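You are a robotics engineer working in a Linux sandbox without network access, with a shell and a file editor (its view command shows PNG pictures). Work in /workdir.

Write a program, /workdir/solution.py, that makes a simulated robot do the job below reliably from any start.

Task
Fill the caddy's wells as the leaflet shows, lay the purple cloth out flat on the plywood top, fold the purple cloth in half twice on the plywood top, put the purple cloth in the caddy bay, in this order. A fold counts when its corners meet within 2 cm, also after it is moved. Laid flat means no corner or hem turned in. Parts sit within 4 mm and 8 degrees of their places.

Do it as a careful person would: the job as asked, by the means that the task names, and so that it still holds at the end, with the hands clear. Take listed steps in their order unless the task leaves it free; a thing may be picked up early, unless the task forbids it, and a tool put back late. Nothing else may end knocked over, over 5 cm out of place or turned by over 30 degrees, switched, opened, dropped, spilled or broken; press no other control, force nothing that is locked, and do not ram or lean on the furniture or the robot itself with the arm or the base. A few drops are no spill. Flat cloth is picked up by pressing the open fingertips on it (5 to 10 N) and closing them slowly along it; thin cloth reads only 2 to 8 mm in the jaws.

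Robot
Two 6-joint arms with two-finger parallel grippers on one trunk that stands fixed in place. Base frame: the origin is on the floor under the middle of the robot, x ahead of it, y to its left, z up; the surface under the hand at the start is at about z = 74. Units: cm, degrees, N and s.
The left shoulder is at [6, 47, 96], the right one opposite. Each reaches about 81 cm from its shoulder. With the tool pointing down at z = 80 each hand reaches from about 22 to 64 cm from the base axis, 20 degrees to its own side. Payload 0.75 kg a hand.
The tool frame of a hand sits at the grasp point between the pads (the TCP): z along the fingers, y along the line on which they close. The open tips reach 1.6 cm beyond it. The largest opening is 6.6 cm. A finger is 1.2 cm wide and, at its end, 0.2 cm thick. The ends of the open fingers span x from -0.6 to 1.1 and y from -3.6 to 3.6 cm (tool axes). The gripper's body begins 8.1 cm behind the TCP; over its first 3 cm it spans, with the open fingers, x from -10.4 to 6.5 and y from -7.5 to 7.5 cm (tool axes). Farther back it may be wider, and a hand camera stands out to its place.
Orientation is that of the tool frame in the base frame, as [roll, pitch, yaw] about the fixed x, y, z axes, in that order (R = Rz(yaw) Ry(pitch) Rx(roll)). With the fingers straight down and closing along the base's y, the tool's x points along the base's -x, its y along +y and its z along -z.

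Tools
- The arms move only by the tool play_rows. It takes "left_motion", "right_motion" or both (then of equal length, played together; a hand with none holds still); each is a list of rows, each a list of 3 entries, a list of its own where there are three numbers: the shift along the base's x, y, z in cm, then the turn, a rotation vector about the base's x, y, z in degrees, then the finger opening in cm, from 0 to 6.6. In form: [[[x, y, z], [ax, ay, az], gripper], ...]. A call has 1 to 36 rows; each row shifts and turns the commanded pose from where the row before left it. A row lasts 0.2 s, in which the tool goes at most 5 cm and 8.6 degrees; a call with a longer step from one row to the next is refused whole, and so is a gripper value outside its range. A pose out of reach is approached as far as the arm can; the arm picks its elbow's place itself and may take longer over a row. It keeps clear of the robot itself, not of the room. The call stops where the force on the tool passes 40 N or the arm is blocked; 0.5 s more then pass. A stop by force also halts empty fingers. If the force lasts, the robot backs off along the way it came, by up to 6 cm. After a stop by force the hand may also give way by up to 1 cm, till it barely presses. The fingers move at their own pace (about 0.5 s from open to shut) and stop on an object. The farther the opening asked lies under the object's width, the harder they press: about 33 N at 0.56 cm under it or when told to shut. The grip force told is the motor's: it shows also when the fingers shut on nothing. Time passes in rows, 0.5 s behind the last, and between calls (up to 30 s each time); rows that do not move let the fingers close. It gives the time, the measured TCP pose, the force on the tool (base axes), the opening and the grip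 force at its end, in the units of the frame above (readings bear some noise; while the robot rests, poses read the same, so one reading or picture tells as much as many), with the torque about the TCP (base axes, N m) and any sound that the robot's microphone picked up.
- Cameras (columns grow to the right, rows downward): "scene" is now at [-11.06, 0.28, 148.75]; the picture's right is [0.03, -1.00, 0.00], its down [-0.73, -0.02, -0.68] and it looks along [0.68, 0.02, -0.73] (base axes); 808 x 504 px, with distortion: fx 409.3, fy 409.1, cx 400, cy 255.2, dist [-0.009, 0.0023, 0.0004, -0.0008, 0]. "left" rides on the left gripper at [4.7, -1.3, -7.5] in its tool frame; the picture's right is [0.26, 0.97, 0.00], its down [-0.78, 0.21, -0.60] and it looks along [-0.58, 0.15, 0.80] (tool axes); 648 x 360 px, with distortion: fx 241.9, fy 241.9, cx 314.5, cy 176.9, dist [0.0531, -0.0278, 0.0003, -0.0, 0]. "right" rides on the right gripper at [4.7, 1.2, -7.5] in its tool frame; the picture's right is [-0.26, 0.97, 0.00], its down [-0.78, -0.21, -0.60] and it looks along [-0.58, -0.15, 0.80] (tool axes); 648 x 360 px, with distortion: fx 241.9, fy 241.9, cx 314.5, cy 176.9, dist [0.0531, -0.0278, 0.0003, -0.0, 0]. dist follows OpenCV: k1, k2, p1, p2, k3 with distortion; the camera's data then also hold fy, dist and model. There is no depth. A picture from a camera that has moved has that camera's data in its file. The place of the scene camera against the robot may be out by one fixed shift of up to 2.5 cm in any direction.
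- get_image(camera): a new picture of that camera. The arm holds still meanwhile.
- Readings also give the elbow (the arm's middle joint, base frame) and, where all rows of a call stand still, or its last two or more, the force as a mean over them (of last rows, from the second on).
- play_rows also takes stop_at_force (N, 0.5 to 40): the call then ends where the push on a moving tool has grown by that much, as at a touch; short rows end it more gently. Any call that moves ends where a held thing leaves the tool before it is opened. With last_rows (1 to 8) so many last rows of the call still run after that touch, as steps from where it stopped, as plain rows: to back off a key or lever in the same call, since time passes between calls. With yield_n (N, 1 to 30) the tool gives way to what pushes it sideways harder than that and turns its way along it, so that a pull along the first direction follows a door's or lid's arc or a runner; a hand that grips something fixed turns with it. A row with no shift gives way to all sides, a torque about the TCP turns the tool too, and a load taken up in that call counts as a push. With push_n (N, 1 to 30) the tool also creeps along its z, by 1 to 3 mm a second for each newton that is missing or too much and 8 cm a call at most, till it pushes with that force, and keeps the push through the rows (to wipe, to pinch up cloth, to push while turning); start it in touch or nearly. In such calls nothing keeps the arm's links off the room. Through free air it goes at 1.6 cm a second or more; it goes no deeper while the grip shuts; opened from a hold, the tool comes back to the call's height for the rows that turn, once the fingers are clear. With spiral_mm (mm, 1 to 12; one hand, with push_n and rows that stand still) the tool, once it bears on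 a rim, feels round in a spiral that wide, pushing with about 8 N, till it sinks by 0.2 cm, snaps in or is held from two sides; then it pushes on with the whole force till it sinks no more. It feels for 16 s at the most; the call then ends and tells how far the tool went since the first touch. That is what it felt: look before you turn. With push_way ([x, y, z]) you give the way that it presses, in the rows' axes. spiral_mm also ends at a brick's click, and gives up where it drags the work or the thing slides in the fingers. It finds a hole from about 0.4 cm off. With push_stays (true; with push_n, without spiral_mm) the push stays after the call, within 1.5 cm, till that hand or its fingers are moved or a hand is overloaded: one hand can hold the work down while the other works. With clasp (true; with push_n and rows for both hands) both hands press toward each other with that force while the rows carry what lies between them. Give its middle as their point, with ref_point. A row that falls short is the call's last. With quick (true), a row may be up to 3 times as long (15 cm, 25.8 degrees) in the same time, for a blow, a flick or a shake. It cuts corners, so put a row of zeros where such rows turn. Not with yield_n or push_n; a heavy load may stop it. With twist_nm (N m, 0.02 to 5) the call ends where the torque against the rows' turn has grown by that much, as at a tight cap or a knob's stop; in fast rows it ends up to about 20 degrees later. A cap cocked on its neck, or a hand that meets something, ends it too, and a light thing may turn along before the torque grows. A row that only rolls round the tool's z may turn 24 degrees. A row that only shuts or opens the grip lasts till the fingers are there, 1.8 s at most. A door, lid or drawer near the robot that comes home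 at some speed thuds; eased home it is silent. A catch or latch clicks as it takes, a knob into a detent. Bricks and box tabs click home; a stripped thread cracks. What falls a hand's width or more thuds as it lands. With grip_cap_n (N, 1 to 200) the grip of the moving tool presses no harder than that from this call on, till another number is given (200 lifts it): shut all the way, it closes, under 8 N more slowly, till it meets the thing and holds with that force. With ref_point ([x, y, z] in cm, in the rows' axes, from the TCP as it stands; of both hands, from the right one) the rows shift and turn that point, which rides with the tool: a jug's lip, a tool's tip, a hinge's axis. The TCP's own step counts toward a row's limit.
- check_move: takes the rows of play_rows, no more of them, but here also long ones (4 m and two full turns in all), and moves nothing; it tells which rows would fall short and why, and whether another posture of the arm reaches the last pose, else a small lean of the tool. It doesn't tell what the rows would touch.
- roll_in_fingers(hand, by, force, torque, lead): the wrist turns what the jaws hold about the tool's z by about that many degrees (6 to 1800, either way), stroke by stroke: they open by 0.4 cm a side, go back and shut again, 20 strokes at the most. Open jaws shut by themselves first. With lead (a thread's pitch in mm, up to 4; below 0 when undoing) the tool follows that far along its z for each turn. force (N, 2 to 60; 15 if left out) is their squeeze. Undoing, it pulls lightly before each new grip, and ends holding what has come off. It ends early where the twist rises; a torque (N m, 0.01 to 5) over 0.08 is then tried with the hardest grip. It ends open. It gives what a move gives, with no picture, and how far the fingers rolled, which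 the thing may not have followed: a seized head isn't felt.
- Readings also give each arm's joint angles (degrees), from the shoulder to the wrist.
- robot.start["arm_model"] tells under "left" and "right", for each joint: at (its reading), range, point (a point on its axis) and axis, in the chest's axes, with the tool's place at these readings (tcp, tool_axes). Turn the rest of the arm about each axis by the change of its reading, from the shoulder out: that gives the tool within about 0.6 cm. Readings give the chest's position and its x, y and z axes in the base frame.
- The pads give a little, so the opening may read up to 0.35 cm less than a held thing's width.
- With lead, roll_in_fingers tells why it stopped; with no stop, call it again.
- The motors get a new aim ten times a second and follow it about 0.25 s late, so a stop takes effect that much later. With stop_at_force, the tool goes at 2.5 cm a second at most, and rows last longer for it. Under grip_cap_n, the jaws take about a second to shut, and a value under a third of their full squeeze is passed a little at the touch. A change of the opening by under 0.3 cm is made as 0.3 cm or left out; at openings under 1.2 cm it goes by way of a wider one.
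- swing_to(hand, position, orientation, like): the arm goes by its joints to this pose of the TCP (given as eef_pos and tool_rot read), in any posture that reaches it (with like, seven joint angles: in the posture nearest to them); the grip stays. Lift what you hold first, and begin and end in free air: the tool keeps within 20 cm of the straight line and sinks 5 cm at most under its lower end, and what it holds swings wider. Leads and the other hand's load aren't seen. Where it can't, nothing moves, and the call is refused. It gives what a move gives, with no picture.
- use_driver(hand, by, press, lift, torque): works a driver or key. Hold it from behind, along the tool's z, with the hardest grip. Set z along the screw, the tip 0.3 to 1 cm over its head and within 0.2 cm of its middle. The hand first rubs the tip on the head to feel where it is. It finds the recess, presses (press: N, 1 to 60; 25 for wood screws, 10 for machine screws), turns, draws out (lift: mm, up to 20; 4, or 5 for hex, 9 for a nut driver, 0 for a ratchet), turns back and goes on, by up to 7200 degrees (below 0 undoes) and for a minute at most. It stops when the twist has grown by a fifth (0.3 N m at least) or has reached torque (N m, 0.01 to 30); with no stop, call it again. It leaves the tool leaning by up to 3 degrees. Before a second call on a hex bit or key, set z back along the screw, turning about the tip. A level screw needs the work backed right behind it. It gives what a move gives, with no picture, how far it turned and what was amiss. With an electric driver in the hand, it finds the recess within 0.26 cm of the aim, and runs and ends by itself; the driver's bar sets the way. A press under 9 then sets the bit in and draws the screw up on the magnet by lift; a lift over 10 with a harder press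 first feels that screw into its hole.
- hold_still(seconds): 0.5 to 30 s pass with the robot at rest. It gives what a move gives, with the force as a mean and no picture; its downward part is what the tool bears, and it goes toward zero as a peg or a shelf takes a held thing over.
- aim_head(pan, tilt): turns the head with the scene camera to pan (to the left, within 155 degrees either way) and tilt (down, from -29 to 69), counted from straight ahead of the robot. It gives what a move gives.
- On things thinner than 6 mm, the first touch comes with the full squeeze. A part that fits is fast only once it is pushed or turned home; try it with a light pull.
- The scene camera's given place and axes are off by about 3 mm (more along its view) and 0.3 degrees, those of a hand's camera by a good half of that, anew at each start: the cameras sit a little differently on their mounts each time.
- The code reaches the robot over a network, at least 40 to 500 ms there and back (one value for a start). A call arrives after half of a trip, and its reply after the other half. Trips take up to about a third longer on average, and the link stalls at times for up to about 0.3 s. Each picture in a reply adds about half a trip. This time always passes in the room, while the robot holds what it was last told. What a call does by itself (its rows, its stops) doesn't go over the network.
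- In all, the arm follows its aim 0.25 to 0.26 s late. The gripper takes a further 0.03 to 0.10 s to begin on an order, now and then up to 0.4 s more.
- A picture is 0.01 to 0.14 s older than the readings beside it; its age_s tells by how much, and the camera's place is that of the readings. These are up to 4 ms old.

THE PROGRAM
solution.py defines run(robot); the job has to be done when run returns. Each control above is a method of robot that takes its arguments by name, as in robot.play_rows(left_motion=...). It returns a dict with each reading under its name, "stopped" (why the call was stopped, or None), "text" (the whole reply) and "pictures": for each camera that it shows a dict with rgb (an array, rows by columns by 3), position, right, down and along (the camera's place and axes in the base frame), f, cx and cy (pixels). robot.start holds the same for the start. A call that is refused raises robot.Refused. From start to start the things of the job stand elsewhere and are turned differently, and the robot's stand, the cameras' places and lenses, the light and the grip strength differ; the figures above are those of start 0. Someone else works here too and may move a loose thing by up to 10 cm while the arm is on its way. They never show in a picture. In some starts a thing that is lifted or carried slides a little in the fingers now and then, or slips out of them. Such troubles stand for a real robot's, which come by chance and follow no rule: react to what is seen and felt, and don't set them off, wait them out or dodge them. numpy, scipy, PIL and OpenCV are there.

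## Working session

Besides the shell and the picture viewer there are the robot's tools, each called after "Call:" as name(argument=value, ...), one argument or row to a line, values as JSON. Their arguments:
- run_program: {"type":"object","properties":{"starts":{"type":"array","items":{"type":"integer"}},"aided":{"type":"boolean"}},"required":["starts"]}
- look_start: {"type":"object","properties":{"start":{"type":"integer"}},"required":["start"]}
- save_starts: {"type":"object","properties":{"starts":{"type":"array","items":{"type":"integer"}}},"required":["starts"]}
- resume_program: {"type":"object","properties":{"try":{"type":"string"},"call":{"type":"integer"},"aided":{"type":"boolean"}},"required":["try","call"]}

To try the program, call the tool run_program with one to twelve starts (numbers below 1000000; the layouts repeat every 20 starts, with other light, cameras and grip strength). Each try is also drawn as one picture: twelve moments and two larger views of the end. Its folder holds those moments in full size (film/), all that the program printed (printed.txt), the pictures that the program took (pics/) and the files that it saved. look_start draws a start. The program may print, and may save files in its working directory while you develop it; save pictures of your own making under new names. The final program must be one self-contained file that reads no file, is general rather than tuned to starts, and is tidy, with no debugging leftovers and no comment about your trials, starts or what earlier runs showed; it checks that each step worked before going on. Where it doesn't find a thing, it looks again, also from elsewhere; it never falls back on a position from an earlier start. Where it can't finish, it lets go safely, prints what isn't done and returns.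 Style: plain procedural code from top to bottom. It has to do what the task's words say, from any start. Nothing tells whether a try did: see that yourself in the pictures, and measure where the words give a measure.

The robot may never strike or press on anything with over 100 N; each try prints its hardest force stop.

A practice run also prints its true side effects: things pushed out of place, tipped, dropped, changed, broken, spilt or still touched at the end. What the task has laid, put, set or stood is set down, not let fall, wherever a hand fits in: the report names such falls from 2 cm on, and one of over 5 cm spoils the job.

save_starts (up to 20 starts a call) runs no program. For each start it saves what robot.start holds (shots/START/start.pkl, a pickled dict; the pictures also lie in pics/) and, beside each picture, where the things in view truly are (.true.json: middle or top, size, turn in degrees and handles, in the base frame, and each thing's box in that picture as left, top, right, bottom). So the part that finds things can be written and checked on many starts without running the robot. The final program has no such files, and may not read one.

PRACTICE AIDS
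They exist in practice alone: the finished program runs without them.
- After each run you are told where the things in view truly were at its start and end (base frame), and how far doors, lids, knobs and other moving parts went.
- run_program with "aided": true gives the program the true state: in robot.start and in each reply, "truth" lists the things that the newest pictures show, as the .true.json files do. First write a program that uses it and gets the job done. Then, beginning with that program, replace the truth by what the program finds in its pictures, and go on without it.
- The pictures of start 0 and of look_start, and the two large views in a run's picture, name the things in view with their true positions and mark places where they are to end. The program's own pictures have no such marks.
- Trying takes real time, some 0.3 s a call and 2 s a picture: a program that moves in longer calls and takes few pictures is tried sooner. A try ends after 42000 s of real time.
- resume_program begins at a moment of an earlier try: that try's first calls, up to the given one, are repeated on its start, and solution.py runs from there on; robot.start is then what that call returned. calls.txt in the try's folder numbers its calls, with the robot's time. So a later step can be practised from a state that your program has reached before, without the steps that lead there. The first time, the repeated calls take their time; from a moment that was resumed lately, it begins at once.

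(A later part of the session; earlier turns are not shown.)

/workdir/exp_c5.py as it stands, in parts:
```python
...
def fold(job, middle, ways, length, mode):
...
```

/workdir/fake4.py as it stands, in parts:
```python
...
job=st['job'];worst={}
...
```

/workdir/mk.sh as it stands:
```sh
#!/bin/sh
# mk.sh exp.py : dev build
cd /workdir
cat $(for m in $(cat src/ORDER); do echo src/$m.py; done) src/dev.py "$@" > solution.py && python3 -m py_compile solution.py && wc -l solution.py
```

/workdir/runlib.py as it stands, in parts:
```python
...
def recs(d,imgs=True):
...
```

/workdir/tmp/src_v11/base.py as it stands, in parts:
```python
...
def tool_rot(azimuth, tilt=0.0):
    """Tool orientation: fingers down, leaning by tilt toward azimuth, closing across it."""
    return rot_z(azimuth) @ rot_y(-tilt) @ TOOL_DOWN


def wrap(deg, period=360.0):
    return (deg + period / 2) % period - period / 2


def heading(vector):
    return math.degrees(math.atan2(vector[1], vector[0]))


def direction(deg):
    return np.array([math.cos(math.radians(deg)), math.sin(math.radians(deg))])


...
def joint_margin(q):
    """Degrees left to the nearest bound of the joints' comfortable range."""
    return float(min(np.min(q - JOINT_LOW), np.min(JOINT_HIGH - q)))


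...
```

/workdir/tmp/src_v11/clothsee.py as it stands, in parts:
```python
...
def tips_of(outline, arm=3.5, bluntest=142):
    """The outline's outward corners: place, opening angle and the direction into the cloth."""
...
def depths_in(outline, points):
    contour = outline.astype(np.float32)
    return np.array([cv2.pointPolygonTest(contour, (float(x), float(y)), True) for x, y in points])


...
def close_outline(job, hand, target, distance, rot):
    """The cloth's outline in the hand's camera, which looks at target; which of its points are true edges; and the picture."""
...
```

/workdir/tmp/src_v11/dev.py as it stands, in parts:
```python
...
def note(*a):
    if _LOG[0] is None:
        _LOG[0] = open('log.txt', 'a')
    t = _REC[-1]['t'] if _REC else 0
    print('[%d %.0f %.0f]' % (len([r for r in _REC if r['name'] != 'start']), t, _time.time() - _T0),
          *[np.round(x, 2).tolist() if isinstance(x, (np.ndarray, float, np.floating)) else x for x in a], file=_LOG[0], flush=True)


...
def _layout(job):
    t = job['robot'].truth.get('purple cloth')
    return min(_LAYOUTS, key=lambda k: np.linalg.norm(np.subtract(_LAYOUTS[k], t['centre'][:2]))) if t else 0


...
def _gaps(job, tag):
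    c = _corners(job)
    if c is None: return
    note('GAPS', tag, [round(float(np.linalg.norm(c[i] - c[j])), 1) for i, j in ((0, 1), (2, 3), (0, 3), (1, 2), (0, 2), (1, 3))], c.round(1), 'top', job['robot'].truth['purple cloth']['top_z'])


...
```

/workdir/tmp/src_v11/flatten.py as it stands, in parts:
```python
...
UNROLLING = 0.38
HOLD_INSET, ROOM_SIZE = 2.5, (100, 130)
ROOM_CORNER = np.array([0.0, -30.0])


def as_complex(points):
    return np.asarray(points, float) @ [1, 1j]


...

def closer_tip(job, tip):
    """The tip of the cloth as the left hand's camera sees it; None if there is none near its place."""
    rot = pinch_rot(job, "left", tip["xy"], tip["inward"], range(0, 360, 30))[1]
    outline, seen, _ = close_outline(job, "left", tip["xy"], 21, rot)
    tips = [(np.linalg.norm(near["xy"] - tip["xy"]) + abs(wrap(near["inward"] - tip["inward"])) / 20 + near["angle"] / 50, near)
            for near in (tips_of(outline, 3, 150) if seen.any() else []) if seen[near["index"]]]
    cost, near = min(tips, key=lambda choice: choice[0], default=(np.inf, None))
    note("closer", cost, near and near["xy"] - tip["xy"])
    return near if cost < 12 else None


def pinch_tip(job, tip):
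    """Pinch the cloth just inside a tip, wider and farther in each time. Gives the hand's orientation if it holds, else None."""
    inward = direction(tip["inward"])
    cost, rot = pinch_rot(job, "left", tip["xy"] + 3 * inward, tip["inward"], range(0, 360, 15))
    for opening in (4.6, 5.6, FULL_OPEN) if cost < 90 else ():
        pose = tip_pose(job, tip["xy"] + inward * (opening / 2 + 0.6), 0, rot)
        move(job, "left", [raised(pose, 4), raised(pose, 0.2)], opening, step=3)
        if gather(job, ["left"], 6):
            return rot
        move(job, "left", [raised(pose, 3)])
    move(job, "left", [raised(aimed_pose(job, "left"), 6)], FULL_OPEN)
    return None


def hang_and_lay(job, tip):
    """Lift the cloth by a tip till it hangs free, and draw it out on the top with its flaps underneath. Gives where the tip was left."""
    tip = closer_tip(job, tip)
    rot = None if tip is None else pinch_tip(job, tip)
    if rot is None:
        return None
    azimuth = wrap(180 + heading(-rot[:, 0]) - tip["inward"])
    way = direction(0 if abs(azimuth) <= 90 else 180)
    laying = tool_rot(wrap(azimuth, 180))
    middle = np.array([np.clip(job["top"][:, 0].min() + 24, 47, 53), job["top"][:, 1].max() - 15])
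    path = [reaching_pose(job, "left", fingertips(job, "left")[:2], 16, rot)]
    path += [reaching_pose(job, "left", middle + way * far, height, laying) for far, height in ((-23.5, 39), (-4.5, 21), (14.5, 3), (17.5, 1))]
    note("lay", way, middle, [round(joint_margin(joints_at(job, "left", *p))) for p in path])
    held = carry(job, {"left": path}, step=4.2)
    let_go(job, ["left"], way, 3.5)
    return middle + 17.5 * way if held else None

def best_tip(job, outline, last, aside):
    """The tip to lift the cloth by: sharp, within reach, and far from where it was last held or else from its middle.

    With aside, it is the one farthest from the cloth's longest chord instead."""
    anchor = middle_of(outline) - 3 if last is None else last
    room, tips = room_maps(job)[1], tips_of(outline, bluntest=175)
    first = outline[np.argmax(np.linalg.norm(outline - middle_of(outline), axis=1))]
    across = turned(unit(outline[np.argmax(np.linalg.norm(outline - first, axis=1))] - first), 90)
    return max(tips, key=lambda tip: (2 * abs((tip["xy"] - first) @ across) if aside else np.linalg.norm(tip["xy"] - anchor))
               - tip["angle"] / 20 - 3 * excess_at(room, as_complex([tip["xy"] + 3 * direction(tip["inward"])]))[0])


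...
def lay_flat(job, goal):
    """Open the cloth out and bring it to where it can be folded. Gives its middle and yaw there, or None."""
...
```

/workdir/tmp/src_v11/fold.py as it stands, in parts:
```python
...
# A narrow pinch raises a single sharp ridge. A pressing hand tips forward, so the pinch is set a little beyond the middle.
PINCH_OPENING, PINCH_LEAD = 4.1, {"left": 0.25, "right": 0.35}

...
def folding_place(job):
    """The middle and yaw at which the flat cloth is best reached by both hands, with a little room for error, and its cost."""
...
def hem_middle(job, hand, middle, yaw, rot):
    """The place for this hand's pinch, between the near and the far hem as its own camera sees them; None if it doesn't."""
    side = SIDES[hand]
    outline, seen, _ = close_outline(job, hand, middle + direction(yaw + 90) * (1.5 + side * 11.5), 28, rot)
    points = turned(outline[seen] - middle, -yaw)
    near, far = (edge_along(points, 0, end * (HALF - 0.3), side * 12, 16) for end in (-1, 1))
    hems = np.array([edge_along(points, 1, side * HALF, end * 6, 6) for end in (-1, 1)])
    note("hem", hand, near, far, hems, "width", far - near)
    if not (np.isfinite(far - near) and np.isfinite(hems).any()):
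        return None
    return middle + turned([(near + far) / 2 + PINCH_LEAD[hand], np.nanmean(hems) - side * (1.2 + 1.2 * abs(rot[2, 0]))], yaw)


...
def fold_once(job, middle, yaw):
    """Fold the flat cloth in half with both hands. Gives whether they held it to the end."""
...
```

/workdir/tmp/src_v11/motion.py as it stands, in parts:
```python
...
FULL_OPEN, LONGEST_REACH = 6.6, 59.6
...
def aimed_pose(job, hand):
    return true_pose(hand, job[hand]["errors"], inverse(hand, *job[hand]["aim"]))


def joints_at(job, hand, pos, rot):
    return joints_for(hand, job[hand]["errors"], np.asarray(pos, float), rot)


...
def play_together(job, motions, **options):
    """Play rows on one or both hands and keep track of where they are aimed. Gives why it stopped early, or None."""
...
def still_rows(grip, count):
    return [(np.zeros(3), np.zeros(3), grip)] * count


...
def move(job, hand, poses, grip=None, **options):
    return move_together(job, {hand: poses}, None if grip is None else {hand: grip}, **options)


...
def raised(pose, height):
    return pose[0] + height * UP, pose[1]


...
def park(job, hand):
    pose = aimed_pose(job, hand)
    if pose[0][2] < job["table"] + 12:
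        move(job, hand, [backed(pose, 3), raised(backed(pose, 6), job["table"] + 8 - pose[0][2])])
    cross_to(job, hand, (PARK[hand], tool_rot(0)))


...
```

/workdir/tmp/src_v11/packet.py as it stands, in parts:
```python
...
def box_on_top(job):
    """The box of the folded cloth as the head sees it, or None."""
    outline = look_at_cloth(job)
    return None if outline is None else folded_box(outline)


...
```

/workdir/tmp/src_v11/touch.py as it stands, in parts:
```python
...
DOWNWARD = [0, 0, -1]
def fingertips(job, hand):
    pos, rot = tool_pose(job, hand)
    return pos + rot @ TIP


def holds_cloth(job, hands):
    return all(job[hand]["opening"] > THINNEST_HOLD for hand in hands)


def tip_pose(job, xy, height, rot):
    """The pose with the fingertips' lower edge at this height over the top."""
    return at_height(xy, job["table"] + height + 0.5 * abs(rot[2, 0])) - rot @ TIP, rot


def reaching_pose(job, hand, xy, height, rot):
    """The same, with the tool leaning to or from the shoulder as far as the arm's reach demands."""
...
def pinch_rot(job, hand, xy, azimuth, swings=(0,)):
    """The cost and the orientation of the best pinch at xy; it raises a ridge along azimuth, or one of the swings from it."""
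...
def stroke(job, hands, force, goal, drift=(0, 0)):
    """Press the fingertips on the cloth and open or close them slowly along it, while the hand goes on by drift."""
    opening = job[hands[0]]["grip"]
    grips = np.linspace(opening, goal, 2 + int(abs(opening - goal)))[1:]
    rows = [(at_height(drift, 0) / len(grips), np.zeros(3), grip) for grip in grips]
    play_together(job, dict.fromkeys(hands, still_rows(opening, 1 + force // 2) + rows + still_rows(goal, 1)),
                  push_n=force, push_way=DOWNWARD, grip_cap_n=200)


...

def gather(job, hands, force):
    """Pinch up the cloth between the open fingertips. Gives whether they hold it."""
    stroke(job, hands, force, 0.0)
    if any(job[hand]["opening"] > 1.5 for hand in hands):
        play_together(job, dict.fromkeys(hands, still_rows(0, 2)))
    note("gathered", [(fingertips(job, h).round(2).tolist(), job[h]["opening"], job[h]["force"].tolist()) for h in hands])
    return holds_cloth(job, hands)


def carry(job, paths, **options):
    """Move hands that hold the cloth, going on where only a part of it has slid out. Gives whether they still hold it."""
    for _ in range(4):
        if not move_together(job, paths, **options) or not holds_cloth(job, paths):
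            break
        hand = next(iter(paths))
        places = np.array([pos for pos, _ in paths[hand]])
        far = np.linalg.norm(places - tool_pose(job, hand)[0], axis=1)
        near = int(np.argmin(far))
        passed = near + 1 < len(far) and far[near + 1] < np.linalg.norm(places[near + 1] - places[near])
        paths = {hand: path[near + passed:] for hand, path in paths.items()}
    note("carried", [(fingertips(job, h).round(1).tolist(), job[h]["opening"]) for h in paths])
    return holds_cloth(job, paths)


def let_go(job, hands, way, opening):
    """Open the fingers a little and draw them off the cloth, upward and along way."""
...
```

```bash
cd /workdir && python3 - <<'EOF'
import re
p='src/flatten.py';s=open(p).read()
s=s.replace('''HOLD_INSET, ROOM_SIZE = 2.5, (100, 130)
''','''HOLD_INSET, ROOM_SIZE = 2.5, (100, 130)
# A pinch leaves a crease, which would curl a corner: the cloth is lifted by a place so far inside its tip.
TIP_INSET = 5.5
''')
old=s[s.index('def closer_tip'):s.index('def best_tip')]
new='''def closer_tip(job, tip):
    """The place for a pinch inside a tip, and the heading from the tip to it, as the left hand's camera sees them; None if it doesn't."""
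    rot = pinch_rot(job, "left", tip["xy"], tip["inward"], range(0, 360, 30))[1]
    outline, seen, _ = close_outline(job, "left", tip["xy"] + 2 * direction(tip["inward"]), 23, rot)
    tips = [(np.linalg.norm(near["xy"] - tip["xy"]) + abs(wrap(near["inward"] - tip["inward"])) / 20 + near["angle"] / 50, near)
            for near in (tips_of(outline, 3, 150) if seen.any() else []) if seen[near["index"]]]
    cost, near = min(tips, key=lambda choice: choice[0], default=(np.inf, None))
    note("closer", cost, near and near["xy"] - tip["xy"])
    if cost >= 12:
        return None
    swings = np.arange(-30, 31, 5)
    spots = np.array([near["xy"] + TIP_INSET * direction(near["inward"] + swing) for swing in swings])
    best = np.argmax(depths_in(outline, spots) - 0.02 * np.abs(swings))
    note("spot", near["xy"], near["angle"], swings[best], depths_in(outline, spots)[best])
    return spots[best], near["inward"] + swings[best]


def pinch_tip(job, spot, inward):
    """Pinch the cloth at spot, wider and harder each time. Gives the hand's orientation if it holds, else None."""
    cost, rot = pinch_rot(job, "left", spot, inward, range(0, 360, 15))
    pose = tip_pose(job, spot, 0, rot)
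    for opening, force in ((3.8, 6), (4.8, 9), (FULL_OPEN, 9)) if cost < 90 else ():
        move(job, "left", [raised(pose, 4), raised(pose, 0.2)], opening, step=3)
        if gather(job, ["left"], force):
            return rot
        move(job, "left", [raised(pose, 3)])
    move(job, "left", [raised(aimed_pose(job, "left"), 6)], FULL_OPEN)
    return None


def hang_and_lay(job, tip):
    """Lift the cloth by a tip till it hangs free, and draw it out on the top with its flaps underneath. Gives where the tip was left."""
    pinch = closer_tip(job, tip)
    rot = pinch and pinch_tip(job, *pinch)
    if rot is None:
        return None
    azimuth = wrap(180 + heading(-rot[:, 0]) - pinch[1])
    way = direction(0 if abs(azimuth) <= 90 else 180)
    laying = tool_rot(wrap(azimuth, 180))
    middle = np.array([np.clip(job["top"][:, 0].min() + 24, 47, 53), job["top"][:, 1].max() - 15])
    path = [reaching_pose(job, "left", fingertips(job, "left")[:2], 16, rot)]
    path += [reaching_pose(job, "left", middle + way * far, height, laying) for far, height in ((-23.5, 38), (-5.5, 20.5), (12, 3.3), (15, 1))]
    note("lay", way, middle, [round(joint_margin(joints_at(job, "left", *p))) for p in path])
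    held = carry(job, {"left": path}, step=4.2)
    let_go(job, ["left"], way, 3.5)
    return middle + 20 * way if held else None


'''
s=s.replace(old,new)
s=s.replace('''as_complex([tip["xy"] + 3 * direction(tip["inward"])])''','''as_complex([tip["xy"] + TIP_INSET * direction(tip["inward"])])''')
open(p,'w').write(s)
p='src/fold.py';s=open(p).read()
s=s.replace('''PINCH_OPENING, PINCH_LEAD = 4.1, {"left": 0.25, "right": 0.35}''','''PINCH_OPENING, PINCH_LEAD = 4.1, 0.15''').replace('PINCH_LEAD[hand]','PINCH_LEAD')
open(p,'w').write(s)
p='src/touch.py';s=open(p).read()
old=s[s.index('def gather'):s.index('def carry')]
new='''def gather(job, hands, force):
    """Pinch up the cloth between the open fingertips. Gives whether they hold it."""
    if stroke(job, hands, force, 0.0):
        play_together(job, dict.fromkeys(hands, still_rows(0, 2)))
    note("gathered", [(fingertips(job, h).round(2).tolist(), job[h]["opening"], job[h]["force"].tolist()) for h in hands])
    return holds_cloth(job, hands)


'''
s=s.replace(old,new)
s=s.replace('''    """Press the fingertips on the cloth and open or close them slowly along it, while the hand goes on by drift."""''','''    """Press the fingertips on the cloth and open or close them slowly along it, while the hand goes on by drift. Gives why it stopped early, or None."""''')
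s=s.replace('''    play_together(job, dict.fromkeys(hands, still_rows(opening, 1 + force // 2) + rows + still_rows(goal, 1)),
                  push_n=force, push_way=DOWNWARD, grip_cap_n=200)''','''    return play_together(job, dict.fromkeys(hands, still_rows(opening, 1 + force // 2) + rows + still_rows(goal, 1)),
                         push_n=force, push_way=DOWNWARD, grip_cap_n=200)''')
open(p,'w').write(s)
EOF
cat tmp/exp_k6s.py; cat fake4.py; python3 - <<'EOF'
import sys;sys.path.insert(0,'/workdir')
from runlib import recs
R=recs('/workdir/runs/036_start72',False)
print(R[334]['reply']['text'][:900]);print(R[334]['args'])
EOF
```

```text
DEV_LIMIT = 950


def _variant(job):
    note('LAYOUT', _layout(job))
    return dict(skip=True)
# dry run of the cloth steps with a drawn cloth: fake4.py LAYOUT
import sys,os,numpy as np,lib0,cv2
src=open('/workdir/solution.py').read();G={};exec(compile(src,'solution.py','exec'),G)
S,T=lib0.load(int(sys.argv[1]));os.chdir('/tmp')
A=np.array
st={'poly':A([[38,20],[55,24],[50,38],[40,36.]]),'n':0}
class Fake:
    class Refused(Exception): pass
    def __init__(s):
        s.start=dict(S,truth=list(T.values()))
        s.pose={h:G['reading'](s.start,h) for h in ('left','right')};s.cmd=dict(s.pose);s.g={'left':6.6,'right':6.6};s.t=0;s.first=True
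        s.mount={}
        for h in s.pose:
            c=G['camera_of'](S['pictures'][h]);p,r=s.pose[h];s.mount[h]=(r.T@(c['pos']-p),c['axes']@r)
    def rep(s):
        d=dict(t=s.t,stopped=None,text='',pictures={},truth=list(T.values()))
        for h,(p,r) in s.pose.items():
            d.update({h+'_eef_pos':list(p),h+'_tool_rot':list(G['Rotation'].from_matrix(r).as_euler('xyz',degrees=True)),h+'_opening':max(.2,s.g[h]),h+'_contact_force':[0,0,0],h+'_gripper_force':0})
        return d
    def play_rows(s,**k):
        n=0
        for h in s.pose:
            rows=k.get(h+'_motion',[]);assert len(rows)<=36;n=max(n,len(rows))
            for a,b,g in rows:
                assert np.linalg.norm(a)<=5 and np.linalg.norm(b)<=8.6 and 0<=g<=6.6,(a,b,g)
                s.cmd[h]=(s.cmd[h][0]+a,G['rot_vec'](b)@s.cmd[h][1]);s.g[h]=g
                qc=G['inverse'](h,*s.cmd[h]);q=G['inverse'](h,*s.pose[h]);one=np.ones(6)
                s.pose[h]=G['forward'](h,np.clip(q,qc-G['joint_lead'](qc,one),qc-G['joint_lead'](qc,-one)))
                st.setdefault('track',[]).append((h,s.pose[h],g))
        s.t+=.2*n+.6
        return s.rep()
    def aim_head(s,**k): return s.rep()
    def hold_still(s,**k): return s.rep()
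    def get_image(s,camera):
        p=dict(S['pictures'][camera])
        if s.first: s.first=False
        else:
            if camera!='scene':
                pos,rot=s.pose[camera];m=s.mount[camera];ax=m[1]@rot.T
                p.update(position=pos+rot@m[0],right=ax[0],down=ax[1],along=ax[2])
            cam=G['camera_of'](p);im=np.full(p['rgb'].shape,(200,170,125),np.uint8);im[:30]=120
            P=st['poly'];P=np.vstack([np.linspace(a,b,20) for a,b in zip(P,np.roll(P,-1,0))])
            if camera=='scene': cam=G['moved'](cam,st['job']['scene_error'])
            cv2.fillPoly(im,[(G['project'](cam,np.c_[P,np.full(len(P),74.2)])*8).astype(np.int32)],(120,70,150),cv2.LINE_AA,3);p['rgb']=im
        return dict(s.rep(),pictures={camera:p})
def after(name,fn):
    f=G[name]
    def g(job,*a):
        st['job']=job;t0=job['time'];r=f(job,*a);fn(job,r,*a);print(name,round(job['time']-t0,1),r if name!='find_caddy' else '');return r
    G[name]=g
box=G['box_corners']
G['calibrate']=lambda job,h:True
after('find_caddy',lambda *a:0)
G['track_caddy']=lambda *a:True;G['fill_wells']=lambda *a:True
after('folding_place',lambda job,r:st.update(goal=r))
after('hang_and_lay',lambda job,*a:st.update(poly=A([[26,45],[54,33],[66,45],[54,57.]])))
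def slid(job,r,start,end,*more):
    if more: st['poly']=st['poly']+end-start; return
    st['n']+=1;n=st['n']
    cutbox=lambda m,y,c:m+G['turned'](A([[15,15-c],[15-c,15],[-15,15],[-15,-15],[15,-15]]),y)
    if n<=3: st['poly']=cutbox(A([45,40]),20,2.3)
    elif n<=4: st['poly']=box(A([45,40]),20,(27,30))
    elif n<=7: st['poly']=box(A([45,40]),20,(27,30))
    elif n<=8: st['poly']=box(A([47,G['left_edge'](job,47)-19]),100,(27,30))
    elif n<=9: st['poly']=cutbox(A([45,40]),20,2.3)
    elif n<=11: st['poly']=cutbox(A([45,40]),20,2.3)
    elif n<=12: st['poly']=box(A([45,40]),20,(30,30))
    else: st['poly']=box(st['goal'][0]+[.5,.4],2,(30,30))
after('comb_corner',lambda *a:0)
after('slide',slid)
after('fold_once',lambda job,*a:st.update(poly=box(A([max(29.5,G['near_edge'](job)+1)+7,st['goal'][0][1]+1]),1,(14.8,29.7))))
after('fold_again',lambda job,r,*a:st.update(poly=box(r[0]+[.2,.2],1,(14.8,14.8))))
after('shove',lambda job,r,start,yaw,swing,end,back=0:st.update(poly=G['turned'](st['poly']-start,swing*.88+.7)+end+[.1,-.1]))
after('put_in_bay',lambda job,*a:st.update(poly=box(G['bay_middle'](job)+[0,1.5],1,(14.8,14.8))))
if os.path.exists('log.txt'): os.remove('log.txt')
G['run'](Fake())
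job=st['job'];worst={}
for h,(p,r),g in st['track']:
    P=p+G['hand_points'](round(g,1))@r.T
    for k,v in (('things',G['clearance'](job,P).min()),('caddy',G['caddy_distance'](job,P).min()),('margin',G['joint_margin'](G['inverse'](h,p,r)))):
        if v<worst.get((h,k),(99,))[0]: worst[h,k]=(round(float(v),1),p.round(0).tolist())
print(worst)
t: 742.3
left_eef_pos: [42.36, 27.97, 75.88]
left_tool_rot: [-177.6, -3.9, -87.1]
left_contact_force: [2.0, -1.1, 3.0]
left_mean force: [-4.71, 2.66, 13.54]
left_ft_torque: [0.1, 0.23, -0.06]
left_opening: 0.88
left_gripper_force: 0.1
left_joint angles: [26.5, 30.6, 0.0, 109.6, 3.8, 35.9, 116.4]
left_elbow: [24.2, 37.9, 118.8]
right_eef_pos: [42.89, 3.12, 75.78]
right_tool_rot: [-177.0, 9.1, -89.2]
right_contact_force: [15.0, 18.8, 0.0]
right_mean force: [-4.42, -5.88, 11.59]
right_ft_torque: [-0.35, 0.14, 0.03]
right_opening: 0.83
right_gripper_force: 1.5
right_joint angles: [52.6, 66.7, 0.0, 36.7, 3.4, 67.7, -39.0]
right_elbow: [24.19, -23.19, 102.4]
left joints allow a turn about the tool's z of: [290.0, -60.0]
right joints allow a turn about the tool's z of: [210.0, -130.0]
chest position: [-0.02, 0.02, 96.02]
chest axes: [[1.0, 0.0, 0.0002], [0.0, 1.0, 0.0001], [-0.0002, -0.0001, 1.
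{'push_n': 10, 'push_way': [0, 0, -1], 'grip_cap_n': 200, 'left_motion': [[[0.0, 0.0, 0.0], [0.0, 0.0, 0.0], 4.1], [[0.0, 0.0, 0.0], [0.0, 0.0, 0.0], 4.1], [[0.0, 0.0, 0.0], [0.0, 0.0, 0.0], 4.1], [[0.0, 0.0, 0.0], [0.0, 0.0, 0.0], 4.1], [[0.0, 0.0, 0.0], [0.0, 0.0, 0.0], 4.1], [[0.0, 0.0, 0.0], [0.0, 0.0, 0.0], 4.1], [[0.0, 0.0, 0.0], [0.0, 0.0, 0.0], 3.28], [[0.0, 0.0, 0.0], [0.0, 0.0, 0.0], 2.46], [[0.0, 0.0, 0.0], [0.0, 0.0, 0.0], 1.6399999999999997], [[0.0, 0.0, 0.0], [0.0, 0.0, 0.0], 0.8199999999999998], [[0.0, 0.0, 0.0], [0.0, 0.0, 0.0], 0.0], [[0.0, 0.0, 0.0], [0.0, 0.0, 0.0], 0.0]], 'right_motion': [[[0.0, 0.0, 0.0], [0.0, 0.0, 0.0], 4.1], [[0.0, 0.0, 0.0], [0.0, 0.0, 0.0], 4.1], [[0.0, 0.0, 0.0], [0.0, 0.0, 0.0], 4.1], [[0.0, 0.0, 0.0], [0.0, 0.0, 0.0], 4.1], [[0.0, 0.0, 0.0], [0.0, 0.0, 0.0], 4.1], [[0.0, 0.0, 0.0], [0.0, 0.0, 0.0], 4.1], [[0.0, 0.0, 0.0], [0.0, 0.0, 0.0], 3.28], [[0.0, 0.0, 0.0], [0.0, 0.0, 0.0], 2.46], [[0.0, 0.0, 0.0], [0.0, 0.0, 0.0], 1.6399999999999997], [[0.0, 0.0, 0.0], [0.0, 0.0, 0.0], 0.8199999999999998], [[0.0, 0.0, 0.0], [0.0, 0.0, 0.0], 0.0], [[0.0, 0.0, 0.0], [0.0, 0.0, 0.0], 0.0]]}
```

```bash
cd /workdir && cat > exp_k7.py <<'EOF'


DEV_LIMIT = 520


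def _variant(job):
    global TIP_INSET
    TIP_INSET = (5.0, 6.5)[_layout(job) % 2]
    note('LAYOUT', _layout(job), TIP_INSET)
    return dict(skip=True)


def fold_and_stow(job):
    park(job, "left")
    flat = lay_flat(job, folding_place(job))
    note("FLAT", flat)
    if flat is None:
        return "not flat"
    _gaps(job, "flat")
    held = fold_once(job, *flat)
    strip = box_on_top(job)
    _gaps(job, "fold1")
    note('STRIP', held, strip)
    return "stopped after fold 1"
EOF
./mk.sh exp_k7.py && time python3 fake4.py 3 2>&1 | tail -30; grep -E "spot|closer|lay " /tmp/log.txt
```

```text
2969 solution.py
find_caddy 0.0 
folding_place 0.0 (array([33.35768536, 23.56275905]), 0.0, np.float64(15.520900779476962))
hang_and_lay 16.6 [68. 55.]
slide 8.4 None
slide 8.8 None
slide 8.8 None
comb_corner 8.4 True
slide 9.4 None
slide 8.6 None
slide 8.4 None
slide 8.6 None
slide 8.6 None
shove 12.2 None
slide 9.4 None
slide 9.4 None
slide 9.4 None
slide 9.4 None
slide 9.4 None
fold_once 35.2 True
Not done: stopped after fold 1
{('left', 'things'): (0.6, [27.0, 11.0, 76.0]), ('left', 'caddy'): (3.9, [27.0, 11.0, 76.0]), ('left', 'margin'): (1.3, [63.0, 65.0, 76.0]), ('right', 'things'): (0.9, [29.0, 11.0, 77.0]), ('right', 'caddy'): (2.5, [34.0, 11.0, 76.0]), ('right', 'margin'): (1.7, [37.0, 11.0, 83.0])}
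[11 12 2] closer 2.26 [-0.06, -0.17]
[11 12 2] spot [49.96, 38.0] 100.85 -20 3.23
[13 16 2] lay [1.0, 0.0] [48.0, 55.0] [50, 14, 48, 14, 4]
real	0m17.382s
user	0m16.541s
sys	0m1.114s
```

Call:
run_program(
  starts=[81,82,83,84,85,88,87,92,89,94,91,96],
  aided=true,
)

```text
start 81: the program ran to its end; ended at 540 s after 213 calls; force stops 2, the hardest at 48 N; side effects: none; picture: runs/037_start81/film.png
truly, at the start (base frame, cm): wax tin middle [49.6, -29.5, 76.4], turned -86.0 degrees; pocket lube can middle [69.6, -33.7, 79.6], turned -148.0 degrees; tyre sealant bottle middle [36.4, -26.4, 78.6], turned -109.0 degrees; chrome polish bottle middle [53.6, -41.4, 78.9], turned -84.0 degrees; visor spray bottle middle [41.5, -46.8, 79.0], turned -127.0 degrees; touch-up paint bottle middle [40.9, -34.1, 77.4], turned -115.0 degrees; spare bulb case middle [65.3, -26.2, 76.9], turned -170.0 degrees; purple cloth middle [45.6, 29.3, 76.3], its own corners [[40.9, 27.5, 74.1], [48.2, 20.4, 74.1], [40.1, 25.0, 78.2], [50.5, 41.7, 74.3]], 21% lying open; plywood top top [66.0, 0.0, 74.0], turned -90.0 degrees; caddy bay top [44.6, -10.0, 74.4], turned -90.0 degrees; care kit caddy middle [51.0, -10.0, 75.5], turned -90.0 degrees
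truly, at the end (base frame, cm): wax tin middle [49.6, -29.5, 76.4], turned -86.0 degrees; pocket lube can middle [69.6, -33.7, 79.6], turned -148.0 degrees; tyre sealant bottle middle [36.4, -26.4, 78.6], turned -109.0 degrees; chrome polish bottle middle [53.6, -41.4, 78.9], turned -84.0 degrees; visor spray bottle middle [41.5, -46.8, 79.0], turned -127.0 degrees; touch-up paint bottle middle [40.9, -34.1, 77.4], turned -115.0 degrees; spare bulb case middle [65.3, -26.2, 76.9], turned -170.0 degrees; purple cloth middle [40.1, 16.2, 74.0], its own corners [[29.2, 26.7, 67.1], [47.9, 28.5, 74.2], [53.8, 13.5, 74.2], [32.5, 3.5, 74.9]], 74% lying open; plywood top top [66.0, 0.0, 74.0], turned -90.0 degrees; caddy bay top [44.6, -10.0, 74.4], turned -90.0 degrees
Not done: not flat

start 82: the program ran to its end; ended at 553 s after 240 calls; force stops 0; side effects: none; picture: runs/037_start82/film.png
truly, at the start (base frame, cm): wax tin middle [60.1, -22.1, 76.4], turned 41.0 degrees; pocket lube can middle [63.3, -10.5, 79.6], turned -146.0 degrees; tyre sealant bottle middle [37.9, -22.1, 78.6], turned 34.0 degrees; chrome polish bottle middle [51.4, -28.2, 78.9], turned 168.0 degrees; visor spray bottle middle [44.4, -35.3, 79.0], turned 24.0 degrees; touch-up paint bottle middle [33.4, -30.0, 77.4], turned -111.0 degrees; spare bulb case middle [28.4, -26.4, 76.9], turned 8.0 degrees; purple cloth middle [45.5, 37.0, 76.0], its own corners [[40.5, 36.5, 74.1], [46.9, 29.7, 74.1], [47.5, 31.3, 77.4], [48.8, 49.8, 74.1]], 23% lying open; plywood top top [56.0, 10.0, 74.0], turned -90.0 degrees; caddy bay top [34.6, 0.0, 74.4], turned -90.0 degrees; care kit caddy middle [41.0, 0.0, 75.5], turned -90.0 degrees
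truly, at the end (base frame, cm): wax tin middle [60.1, -22.1, 76.4], turned 41.0 degrees; pocket lube can middle [63.3, -10.5, 79.6], turned -146.0 degrees; tyre sealant bottle middle [37.9, -22.1, 78.6], turned 34.0 degrees; chrome polish bottle middle [51.4, -28.2, 78.9], turned 168.0 degrees; visor spray bottle middle [44.4, -35.3, 79.0], turned 24.0 degrees; touch-up paint bottle middle [33.4, -30.0, 77.4], turned -111.0 degrees; spare bulb case middle [28.4, -26.4, 76.9], turned 8.0 degrees; purple cloth middle [36.1, 30.2, 74.3], its own corners [[43.1, 44.6, 74.2], [40.0, 42.1, 74.1], [43.9, 15.7, 74.1], [40.6, 15.9, 75.9]], 51% lying open; plywood top top [56.0, 10.0, 74.0], turned -90.0 degrees; caddy bay top [34.6, 0.0, 74.4], turned -90.0 degrees
Not done: stopped after fold 1

start 83: the program ran to its end; ended at 465 s after 190 calls; force stops 0; side effects: none; picture: runs/037_start83/film.png
truly, at the start (base frame, cm): wax tin middle [57.4, -27.3, 76.4], turned 2.0 degrees; pocket lube can middle [41.8, -40.7, 79.6], turned 141.0 degrees; tyre sealant bottle middle [28.7, -23.2, 78.6], turned -77.0 degrees; chrome polish bottle middle [49.5, -27.8, 78.9], turned -168.0 degrees; visor spray bottle middle [26.0, -30.8, 79.0], turned -125.0 degrees; touch-up paint bottle middle [44.4, -20.7, 77.4], turned -94.0 degrees; spare bulb case middle [27.0, -37.5, 76.9], turned 156.0 degrees; purple cloth middle [39.1, 26.7, 76.2], its own corners [[34.0, 25.8, 74.1], [38.4, 16.9, 74.1], [33.3, 25.3, 77.5], [47.1, 34.4, 74.1]], 20% lying open; plywood top top [51.0, 5.0, 74.0], turned -90.0 degrees; caddy bay top [29.6, -5.0, 74.4], turned -90.0 degrees; care kit caddy middle [36.0, -5.0, 75.5], turned -90.0 degrees; leaflet middle [70.7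, 2.0, 87.3], turned -83.0 degrees
truly, at the end (base frame, cm): wax tin middle [57.4, -27.3, 76.4], turned 2.0 degrees; pocket lube can middle [41.8, -40.7, 79.6], turned 141.0 degrees; tyre sealant bottle middle [28.7, -23.2, 78.6], turned -77.0 degrees; chrome polish bottle middle [49.5, -27.8, 78.9], turned -168.0 degrees; visor spray bottle middle [26.0, -30.8, 79.0], turned -125.0 degrees; touch-up paint bottle middle [44.4, -20.7, 77.4], turned -94.0 degrees; spare bulb case middle [27.0, -37.5, 76.9], turned 156.0 degrees; purple cloth middle [33.8, 23.9, 74.3], its own corners [[39.5, 8.8, 74.5], [40.8, 38.3, 74.1], [41.3, 38.7, 74.2], [40.2, 9.4, 74.8]], 50% lying open; plywood top top [51.0, 5.0, 74.0], turned -90.0 degrees; caddy bay top [29.6, -5.0, 74.4], turned -90.0 degrees
Not done: stopped after fold 1

start 84: the program ran to its end; ended at 284 s after 126 calls; force stops 0; side effects: none; picture: runs/037_start84/film.png
truly, at the start (base frame, cm): wax tin middle [48.7, -23.3, 76.4], turned -123.0 degrees; pocket lube can middle [60.2, -28.7, 79.6], turned -139.0 degrees; tyre sealant bottle middle [34.4, -42.9, 78.6], turned -73.0 degrees; chrome polish bottle middle [41.8, -32.4, 78.9], turned 102.0 degrees; visor spray bottle middle [36.8, -23.8, 79.0], turned 19.0 degrees; touch-up paint bottle middle [60.8, -21.6, 77.4], turned 4.0 degrees; spare bulb case middle [42.4, -41.9, 76.9], turned 158.0 degrees; purple cloth middle [45.1, 33.6, 75.9], its own corners [[40.6, 33.2, 74.1], [46.2, 25.1, 74.1], [39.3, 28.9, 77.4], [52.1, 44.9, 74.1]], 22% lying open; plywood top top [61.0, 5.0, 74.0], turned -90.0 degrees; caddy bay top [39.6, -5.0, 74.4], turned -90.0 degrees; care kit caddy middle [46.0, -5.0, 75.5], turned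 -90.0 degrees
truly, at the end (base frame, cm): wax tin middle [48.7, -23.3, 76.4], turned -123.0 degrees; pocket lube can middle [60.2, -28.7, 79.6], turned -139.0 degrees; tyre sealant bottle middle [34.4, -42.9, 78.6], turned -73.0 degrees; chrome polish bottle middle [41.8, -32.4, 78.9], turned 102.0 degrees; visor spray bottle middle [36.8, -23.8, 79.0], turned 19.0 degrees; touch-up paint bottle middle [60.8, -21.6, 77.4], turned 4.0 degrees; spare bulb case middle [42.4, -41.9, 76.9], turned 158.0 degrees; purple cloth middle [35.6, 25.4, 74.3], its own corners [[43.1, 40.2, 74.1], [42.3, 39.8, 74.1], [41.6, 10.3, 74.1], [42.3, 10.5, 74.2]], 50% lying open; plywood top top [61.0, 5.0, 74.0], turned -90.0 degrees; caddy bay top [39.6, -5.0, 74.4], turned -90.0 degrees
Not done: stopped after fold 1

start 85: the program ran to its end; ended at 431 s after 177 calls; force stops 0; side effects: none; picture: runs/037_start85/film.png
truly, at the start (base frame, cm): wax tin middle [28.1, -33.2, 76.4], turned -1.0 degrees; pocket lube can middle [34.9, -23.2, 79.6], turned -101.0 degrees; tyre sealant bottle middle [59.2, -11.7, 78.6], turned -112.0 degrees; chrome polish bottle middle [25.5, -23.9, 78.9], turned 4.0 degrees; visor spray bottle middle [49.7, -35.4, 79.0], turned -97.0 degrees; touch-up paint bottle middle [43.9, -26.3, 77.4], turned -35.0 degrees; spare bulb case middle [29.7, -47.8, 76.9], turned -41.0 degrees; purple cloth middle [37.9, 32.3, 75.9], its own corners [[33.6, 32.7, 74.1], [38.8, 24.6, 74.1], [31.8, 29.0, 77.5], [44.4, 43.9, 74.1]], 21% lying open; plywood top top [51.0, 5.0, 74.0], turned -90.0 degrees; caddy bay top [29.6, -5.0, 74.4], turned -90.0 degrees; care kit caddy middle [36.0, -5.0, 75.5], turned -90.0 degrees
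truly, at the end (base frame, cm): wax tin middle [28.1, -33.2, 76.4], turned -1.0 degrees; pocket lube can middle [34.9, -23.2, 79.6], turned -101.0 degrees; tyre sealant bottle middle [59.2, -11.7, 78.6], turned -112.0 degrees; chrome polish bottle middle [25.5, -23.9, 78.9], turned 4.0 degrees; visor spray bottle middle [49.7, -35.4, 79.0], turned -97.0 degrees; touch-up paint bottle middle [43.9, -26.3, 77.4], turned -35.0 degrees; spare bulb case middle [29.7, -47.8, 76.9], turned -41.0 degrees; purple cloth middle [36.3, 27.6, 74.3], its own corners [[42.7, 12.4, 74.6], [42.9, 13.0, 74.1], [43.1, 42.5, 74.3], [43.3, 41.9, 74.3]], 52% lying open; plywood top top [51.0, 5.0, 74.0], turned -90.0 degrees; caddy bay top [29.6, -5.0, 74.4], turned -90.0 degrees
Not done: stopped after fold 1

start 88: the program ran to its end; ended at 532 s after 195 calls; force stops 0; side effects: none; picture: runs/037_start88/film.png
truly, at the start (base frame, cm): wax tin middle [39.9, -30.1, 76.4], turned -152.0 degrees; pocket lube can middle [73.6, -28.4, 79.6], turned -55.0 degrees; tyre sealant bottle middle [58.9, -24.6, 78.6], turned -64.0 degrees; chrome polish bottle middle [48.8, -26.7, 78.9], turned 54.0 degrees; visor spray bottle middle [40.3, -21.2, 79.0], turned -109.0 degrees; touch-up paint bottle middle [72.2, -20.5, 77.4], turned 179.0 degrees; spare bulb case middle [48.1, -43.5, 76.9], turned 43.0 degrees; purple cloth middle [52.5, 27.5, 76.3], its own corners [[48.2, 27.2, 74.1], [55.1, 20.8, 74.1], [49.6, 23.6, 80.8], [50.2, 41.1, 74.1]], 21% lying open; plywood top top [61.0, 5.0, 74.0], turned -90.0 degrees; caddy bay top [39.6, -5.0, 74.4], turned -90.0 degrees; care kit caddy middle [46.0, -5.0, 75.5], turned -90.0 degrees
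truly, at the end (base frame, cm): wax tin middle [39.9, -30.1, 76.4], turned -152.0 degrees; pocket lube can middle [73.6, -28.4, 79.6], turned -55.0 degrees; tyre sealant bottle middle [58.9, -24.6, 78.6], turned -64.0 degrees; chrome polish bottle middle [48.8, -26.7, 78.9], turned 54.0 degrees; visor spray bottle middle [40.3, -21.2, 79.0], turned -109.0 degrees; touch-up paint bottle middle [72.2, -20.5, 77.4], turned 179.0 degrees; spare bulb case middle [48.1, -43.5, 76.9], turned 43.0 degrees; purple cloth middle [36.9, 22.0, 74.4], its own corners [[23.8, 6.9, 73.1], [51.7, 11.1, 75.3], [50.4, 32.9, 74.1], [22.6, 32.5, 73.1]], 80% lying open; plywood top top [61.0, 5.0, 74.0], turned -90.0 degrees; caddy bay top [39.6, -5.0, 74.4], turned -90.0 degrees
Not done: not flat

start 87: the program ran to its end; ended at 386 s after 160 calls; force stops 0; side effects: none; picture: runs/037_start87/film.png
truly, at the start (base frame, cm): wax tin middle [64.3, -21.5, 76.4], turned -116.0 degrees; pocket lube can middle [44.5, -26.3, 79.6], turned 109.0 degrees; tyre sealant bottle middle [23.4, -43.3, 78.6], turned 64.0 degrees; chrome polish bottle middle [44.2, -39.4, 78.9], turned -116.0 degrees; visor spray bottle middle [35.0, -20.8, 79.0], turned -67.0 degrees; touch-up paint bottle middle [36.5, -29.7, 77.4], turned 4.0 degrees; spare bulb case middle [22.9, -28.9, 76.9], turned -113.0 degrees; purple cloth middle [36.8, 22.0, 76.5], its own corners [[32.2, 20.3, 74.1], [37.4, 11.9, 74.1], [31.1, 18.4, 77.7], [40.7, 33.4, 74.1]], 20% lying open; plywood top top [51.0, 5.0, 74.0], turned -90.0 degrees; caddy bay top [29.6, -5.0, 74.4], turned -90.0 degrees; care kit caddy middle [36.0, -5.0, 75.5], turned -90.0 degrees; leaflet middle [68.5, 5.8,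 87.3], turned -94.0 degrees
truly, at the end (base frame, cm): wax tin middle [64.3, -21.5, 76.4], turned -116.0 degrees; pocket lube can middle [44.5, -26.3, 79.6], turned 109.0 degrees; tyre sealant bottle middle [23.4, -43.3, 78.6], turned 64.0 degrees; chrome polish bottle middle [44.2, -39.4, 78.9], turned -116.0 degrees; visor spray bottle middle [35.0, -20.8, 79.0], turned -67.0 degrees; touch-up paint bottle middle [36.5, -29.7, 77.4], turned 4.0 degrees; spare bulb case middle [22.9, -28.9, 76.9], turned -113.0 degrees; purple cloth middle [33.9, 27.3, 74.3], its own corners [[41.0, 41.4, 75.3], [40.4, 42.0, 74.1], [40.7, 12.4, 74.1], [40.4, 12.4, 74.3]], 50% lying open; plywood top top [51.0, 5.0, 74.0], turned -90.0 degrees; caddy bay top [29.6, -5.0, 74.4], turned -90.0 degrees
Not done: stopped after fold 1

start 92: the program ran to its end; ended at 533 s after 196 calls; force stops 0; side effects: none; picture: runs/037_start92/film.png
truly, at the start (base frame, cm): wax tin middle [32.9, -47.6, 76.4], turned -18.0 degrees; pocket lube can middle [62.8, -32.0, 79.6], turned -22.0 degrees; tyre sealant bottle middle [39.6, -37.3, 78.6], turned 20.0 degrees; chrome polish bottle middle [47.2, -54.3, 78.9], turned -101.0 degrees; visor spray bottle middle [53.8, -36.8, 79.0], turned 116.0 degrees; touch-up paint bottle middle [52.0, -30.3, 77.4], turned 163.0 degrees; spare bulb case middle [53.5, -50.6, 76.9], turned 64.0 degrees; purple cloth middle [46.9, 21.9, 76.5], its own corners [[42.8, 20.6, 74.1], [48.3, 16.3, 74.1], [42.2, 22.2, 74.1], [49.3, 33.0, 74.1]], 21% lying open; plywood top top [61.0, -5.0, 74.0], turned -90.0 degrees; caddy bay top [39.6, -15.0, 74.4], turned -90.0 degrees; care kit caddy middle [46.0, -15.0, 75.5], turned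 -90.0 degrees
truly, at the end (base frame, cm): wax tin middle [32.9, -47.6, 76.4], turned -18.0 degrees; pocket lube can middle [62.8, -32.0, 79.6], turned -22.0 degrees; tyre sealant bottle middle [39.6, -37.3, 78.6], turned 20.0 degrees; chrome polish bottle middle [47.2, -54.3, 78.9], turned -101.0 degrees; visor spray bottle middle [53.8, -36.8, 79.0], turned 116.0 degrees; touch-up paint bottle middle [52.0, -30.3, 77.4], turned 163.0 degrees; spare bulb case middle [53.5, -50.6, 76.9], turned 64.0 degrees; purple cloth middle [50.3, 37.1, 74.2], its own corners [[36.8, 21.4, 74.1], [35.5, 50.4, 75.2], [63.6, 53.2, 74.1], [66.2, 24.0, 74.1]], 98% lying open; plywood top top [61.0, -5.0, 74.0], turned -90.0 degrees; caddy bay top [39.6, -15.0, 74.4], turned -90.0 degrees
Not done: not flat

start 89: the program ran to its end; ended at 529 s after 200 calls; force stops 1, the hardest at 49 N; side effects: none; picture: runs/037_start89/film.png
truly, at the start (base frame, cm): wax tin middle [53.9, -26.1, 76.4], turned -19.0 degrees; pocket lube can middle [64.7, -21.3, 79.6], turned 82.0 degrees; tyre sealant bottle middle [43.3, -37.4, 78.6], turned -103.0 degrees; chrome polish bottle middle [33.3, -38.2, 78.9], turned 72.0 degrees; visor spray bottle middle [58.5, -33.6, 79.0], turned -166.0 degrees; touch-up paint bottle middle [44.7, -22.2, 77.4], turned 95.0 degrees; spare bulb case middle [33.8, -28.1, 76.9], turned -171.0 degrees; purple cloth middle [46.6, 23.2, 75.9], its own corners [[42.4, 23.7, 74.1], [46.7, 16.7, 74.1], [42.5, 20.7, 74.8], [56.2, 34.4, 75.0]], 21% lying open; plywood top top [61.0, 5.0, 74.0], turned -90.0 degrees; caddy bay top [39.6, -5.0, 74.4], turned -90.0 degrees; care kit caddy middle [46.0, -5.0, 75.5], turned -90.0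 degrees
truly, at the end (base frame, cm): wax tin middle [53.9, -26.1, 76.4], turned -19.0 degrees; pocket lube can middle [64.7, -21.3, 79.6], turned 82.0 degrees; tyre sealant bottle middle [43.3, -37.4, 78.6], turned -103.0 degrees; chrome polish bottle middle [33.3, -38.2, 78.9], turned 72.0 degrees; visor spray bottle middle [58.5, -33.6, 79.0], turned -166.0 degrees; touch-up paint bottle middle [44.7, -22.2, 77.4], turned 95.0 degrees; spare bulb case middle [33.8, -28.1, 76.9], turned -171.0 degrees; purple cloth middle [47.2, 53.7, 74.4], its own corners [[65.6, 47.1, 74.1], [56.0, 60.6, 74.1], [27.5, 54.7, 74.4], [46.1, 68.6, 74.9]], 56% lying open; plywood top top [61.0, 5.0, 74.0], turned -90.0 degrees; caddy bay top [39.6, -5.0, 74.4], turned -90.0 degrees
Not done: not flat

start 94: the program ran to its end; ended at 488 s after 210 calls; force stops 0; side effects: none; picture: runs/037_start94/film.png
truly, at the start (base frame, cm): wax tin middle [38.1, -29.2, 76.4], turned -86.0 degrees; pocket lube can middle [67.7, -15.8, 79.6], turned -152.0 degrees; tyre sealant bottle middle [35.8, -20.9, 78.6], turned -5.0 degrees; chrome polish bottle middle [47.1, -25.3, 78.9], turned -21.0 degrees; visor spray bottle middle [43.5, -41.8, 79.0], turned 27.0 degrees; touch-up paint bottle middle [53.7, -27.8, 77.4], turned 153.0 degrees; spare bulb case middle [62.6, -31.8, 76.9], turned 59.0 degrees; purple cloth middle [48.6, 28.3, 75.6], its own corners [[44.6, 28.3, 74.1], [47.7, 19.1, 74.1], [42.1, 28.6, 74.1], [57.6, 41.9, 74.4]], 26% lying open; plywood top top [61.0, 5.0, 74.0], turned -90.0 degrees; caddy bay top [39.6, -5.0, 74.4], turned -90.0 degrees; care kit caddy middle [46.0, -5.0, 75.5], turned -90.0 degrees
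truly, at the end (base frame, cm): wax tin middle [38.1, -29.2, 76.4], turned -86.0 degrees; pocket lube can middle [67.7, -15.8, 79.6], turned -152.0 degrees; tyre sealant bottle middle [35.8, -20.9, 78.6], turned -5.0 degrees; chrome polish bottle middle [47.1, -25.3, 78.9], turned -21.0 degrees; visor spray bottle middle [43.5, -41.8, 79.0], turned 27.0 degrees; touch-up paint bottle middle [53.7, -27.8, 77.4], turned 153.0 degrees; spare bulb case middle [62.6, -31.8, 76.9], turned 59.0 degrees; purple cloth middle [34.4, 26.0, 74.3], its own corners [[40.9, 11.0, 74.3], [40.8, 11.2, 74.2], [41.2, 40.8, 74.2], [40.5, 39.3, 76.9]], 49% lying open; plywood top top [61.0, 5.0, 74.0], turned -90.0 degrees; caddy bay top [39.6, -5.0, 74.4], turned -90.0 degrees
Not done: stopped after fold 1

start 91: the program ran to its end; ended at 556 s after 237 calls; force stops 0; side effects: none; picture: runs/037_start91/film.png
truly, at the start (base frame, cm): wax tin middle [44.6, -42.6, 76.4], turned 159.0 degrees; pocket lube can middle [58.5, -22.7, 79.6], turned 136.0 degrees; tyre sealant bottle middle [36.4, -25.2, 78.6], turned -156.0 degrees; chrome polish bottle middle [62.5, -32.9, 78.9], turned -101.0 degrees; visor spray bottle middle [46.1, -26.4, 79.0], turned 90.0 degrees; touch-up paint bottle middle [49.5, -20.0, 77.4], turned 116.0 degrees; spare bulb case middle [50.8, -32.9, 76.9], turned 134.0 degrees; purple cloth middle [46.6, 36.1, 76.4], its own corners [[42.0, 35.8, 74.1], [47.1, 29.5, 74.1], [40.1, 33.8, 74.1], [45.8, 48.7, 74.1]], 20% lying open; plywood top top [61.0, 5.0, 74.0], turned -90.0 degrees; caddy bay top [39.6, -5.0, 74.4], turned -90.0 degrees; care kit caddy middle [46.0, -5.0, 75.5], turned -90.0 degrees
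truly, at the end (base frame, cm): wax tin middle [44.6, -42.6, 76.4], turned 159.0 degrees; pocket lube can middle [58.5, -22.7, 79.6], turned 136.0 degrees; tyre sealant bottle middle [36.4, -25.2, 78.6], turned -156.0 degrees; chrome polish bottle middle [62.5, -32.9, 78.9], turned -101.0 degrees; visor spray bottle middle [46.1, -26.4, 79.0], turned 90.0 degrees; touch-up paint bottle middle [49.5, -20.0, 77.4], turned 116.0 degrees; spare bulb case middle [50.8, -32.9, 76.9], turned 134.0 degrees; purple cloth middle [51.3, 41.6, 74.2], its own corners [[71.7, 42.8, 74.1], [51.8, 27.0, 74.1], [30.7, 40.6, 74.3], [50.5, 62.4, 74.1]], 98% lying open; plywood top top [61.0, 5.0, 74.0], turned -90.0 degrees; caddy bay top [39.6, -5.0, 74.4], turned -90.0 degrees
Not done: not flat

start 96: the program ran to its end; ended at 553 s after 221 calls; force stops 0; side effects: none; picture: runs/037_start96/film.png
truly, at the start (base frame, cm): wax tin middle [28.7, -21.1, 76.4], turned 107.0 degrees; pocket lube can middle [51.3, -24.0, 79.6], turned -177.0 degrees; tyre sealant bottle middle [51.9, -35.5, 78.6], turned -85.0 degrees; chrome polish bottle middle [66.4, -29.6, 78.9], turned 19.0 degrees; visor spray bottle middle [39.4, -26.8, 79.0], turned 172.0 degrees; touch-up paint bottle middle [61.7, -23.7, 77.4], turned -70.0 degrees; spare bulb case middle [39.8, -35.7, 76.9], turned 91.0 degrees; purple cloth middle [48.1, 30.4, 75.6], its own corners [[44.8, 30.8, 74.1], [45.9, 19.6, 74.1], [41.3, 26.2, 74.6], [58.2, 41.1, 74.1]], 26% lying open; plywood top top [56.0, 5.0, 74.0], turned -90.0 degrees; caddy bay top [34.6, -5.0, 74.4], turned -90.0 degrees; care kit caddy middle [41.0, -5.0, 75.5], turned -90.0 degrees
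truly, at the end (base frame, cm): wax tin middle [28.7, -21.1, 76.4], turned 107.0 degrees; pocket lube can middle [51.3, -24.0, 79.6], turned -177.0 degrees; tyre sealant bottle middle [51.9, -35.5, 78.6], turned -85.0 degrees; chrome polish bottle middle [66.4, -29.6, 78.9], turned 19.0 degrees; visor spray bottle middle [39.4, -26.8, 79.0], turned 172.0 degrees; touch-up paint bottle middle [61.7, -23.7, 77.4], turned -70.0 degrees; spare bulb case middle [39.8, -35.7, 76.9], turned 91.0 degrees; purple cloth middle [46.6, 36.4, 74.2], its own corners [[26.0, 39.6, 74.2], [43.4, 16.2, 74.6], [66.8, 33.4, 75.1], [49.6, 56.4, 74.9]], 99% lying open; plywood top top [56.0, 5.0, 74.0], turned -90.0 degrees; caddy bay top [34.6, -5.0, 74.4], turned -90.0 degrees
Not done: not flat
```

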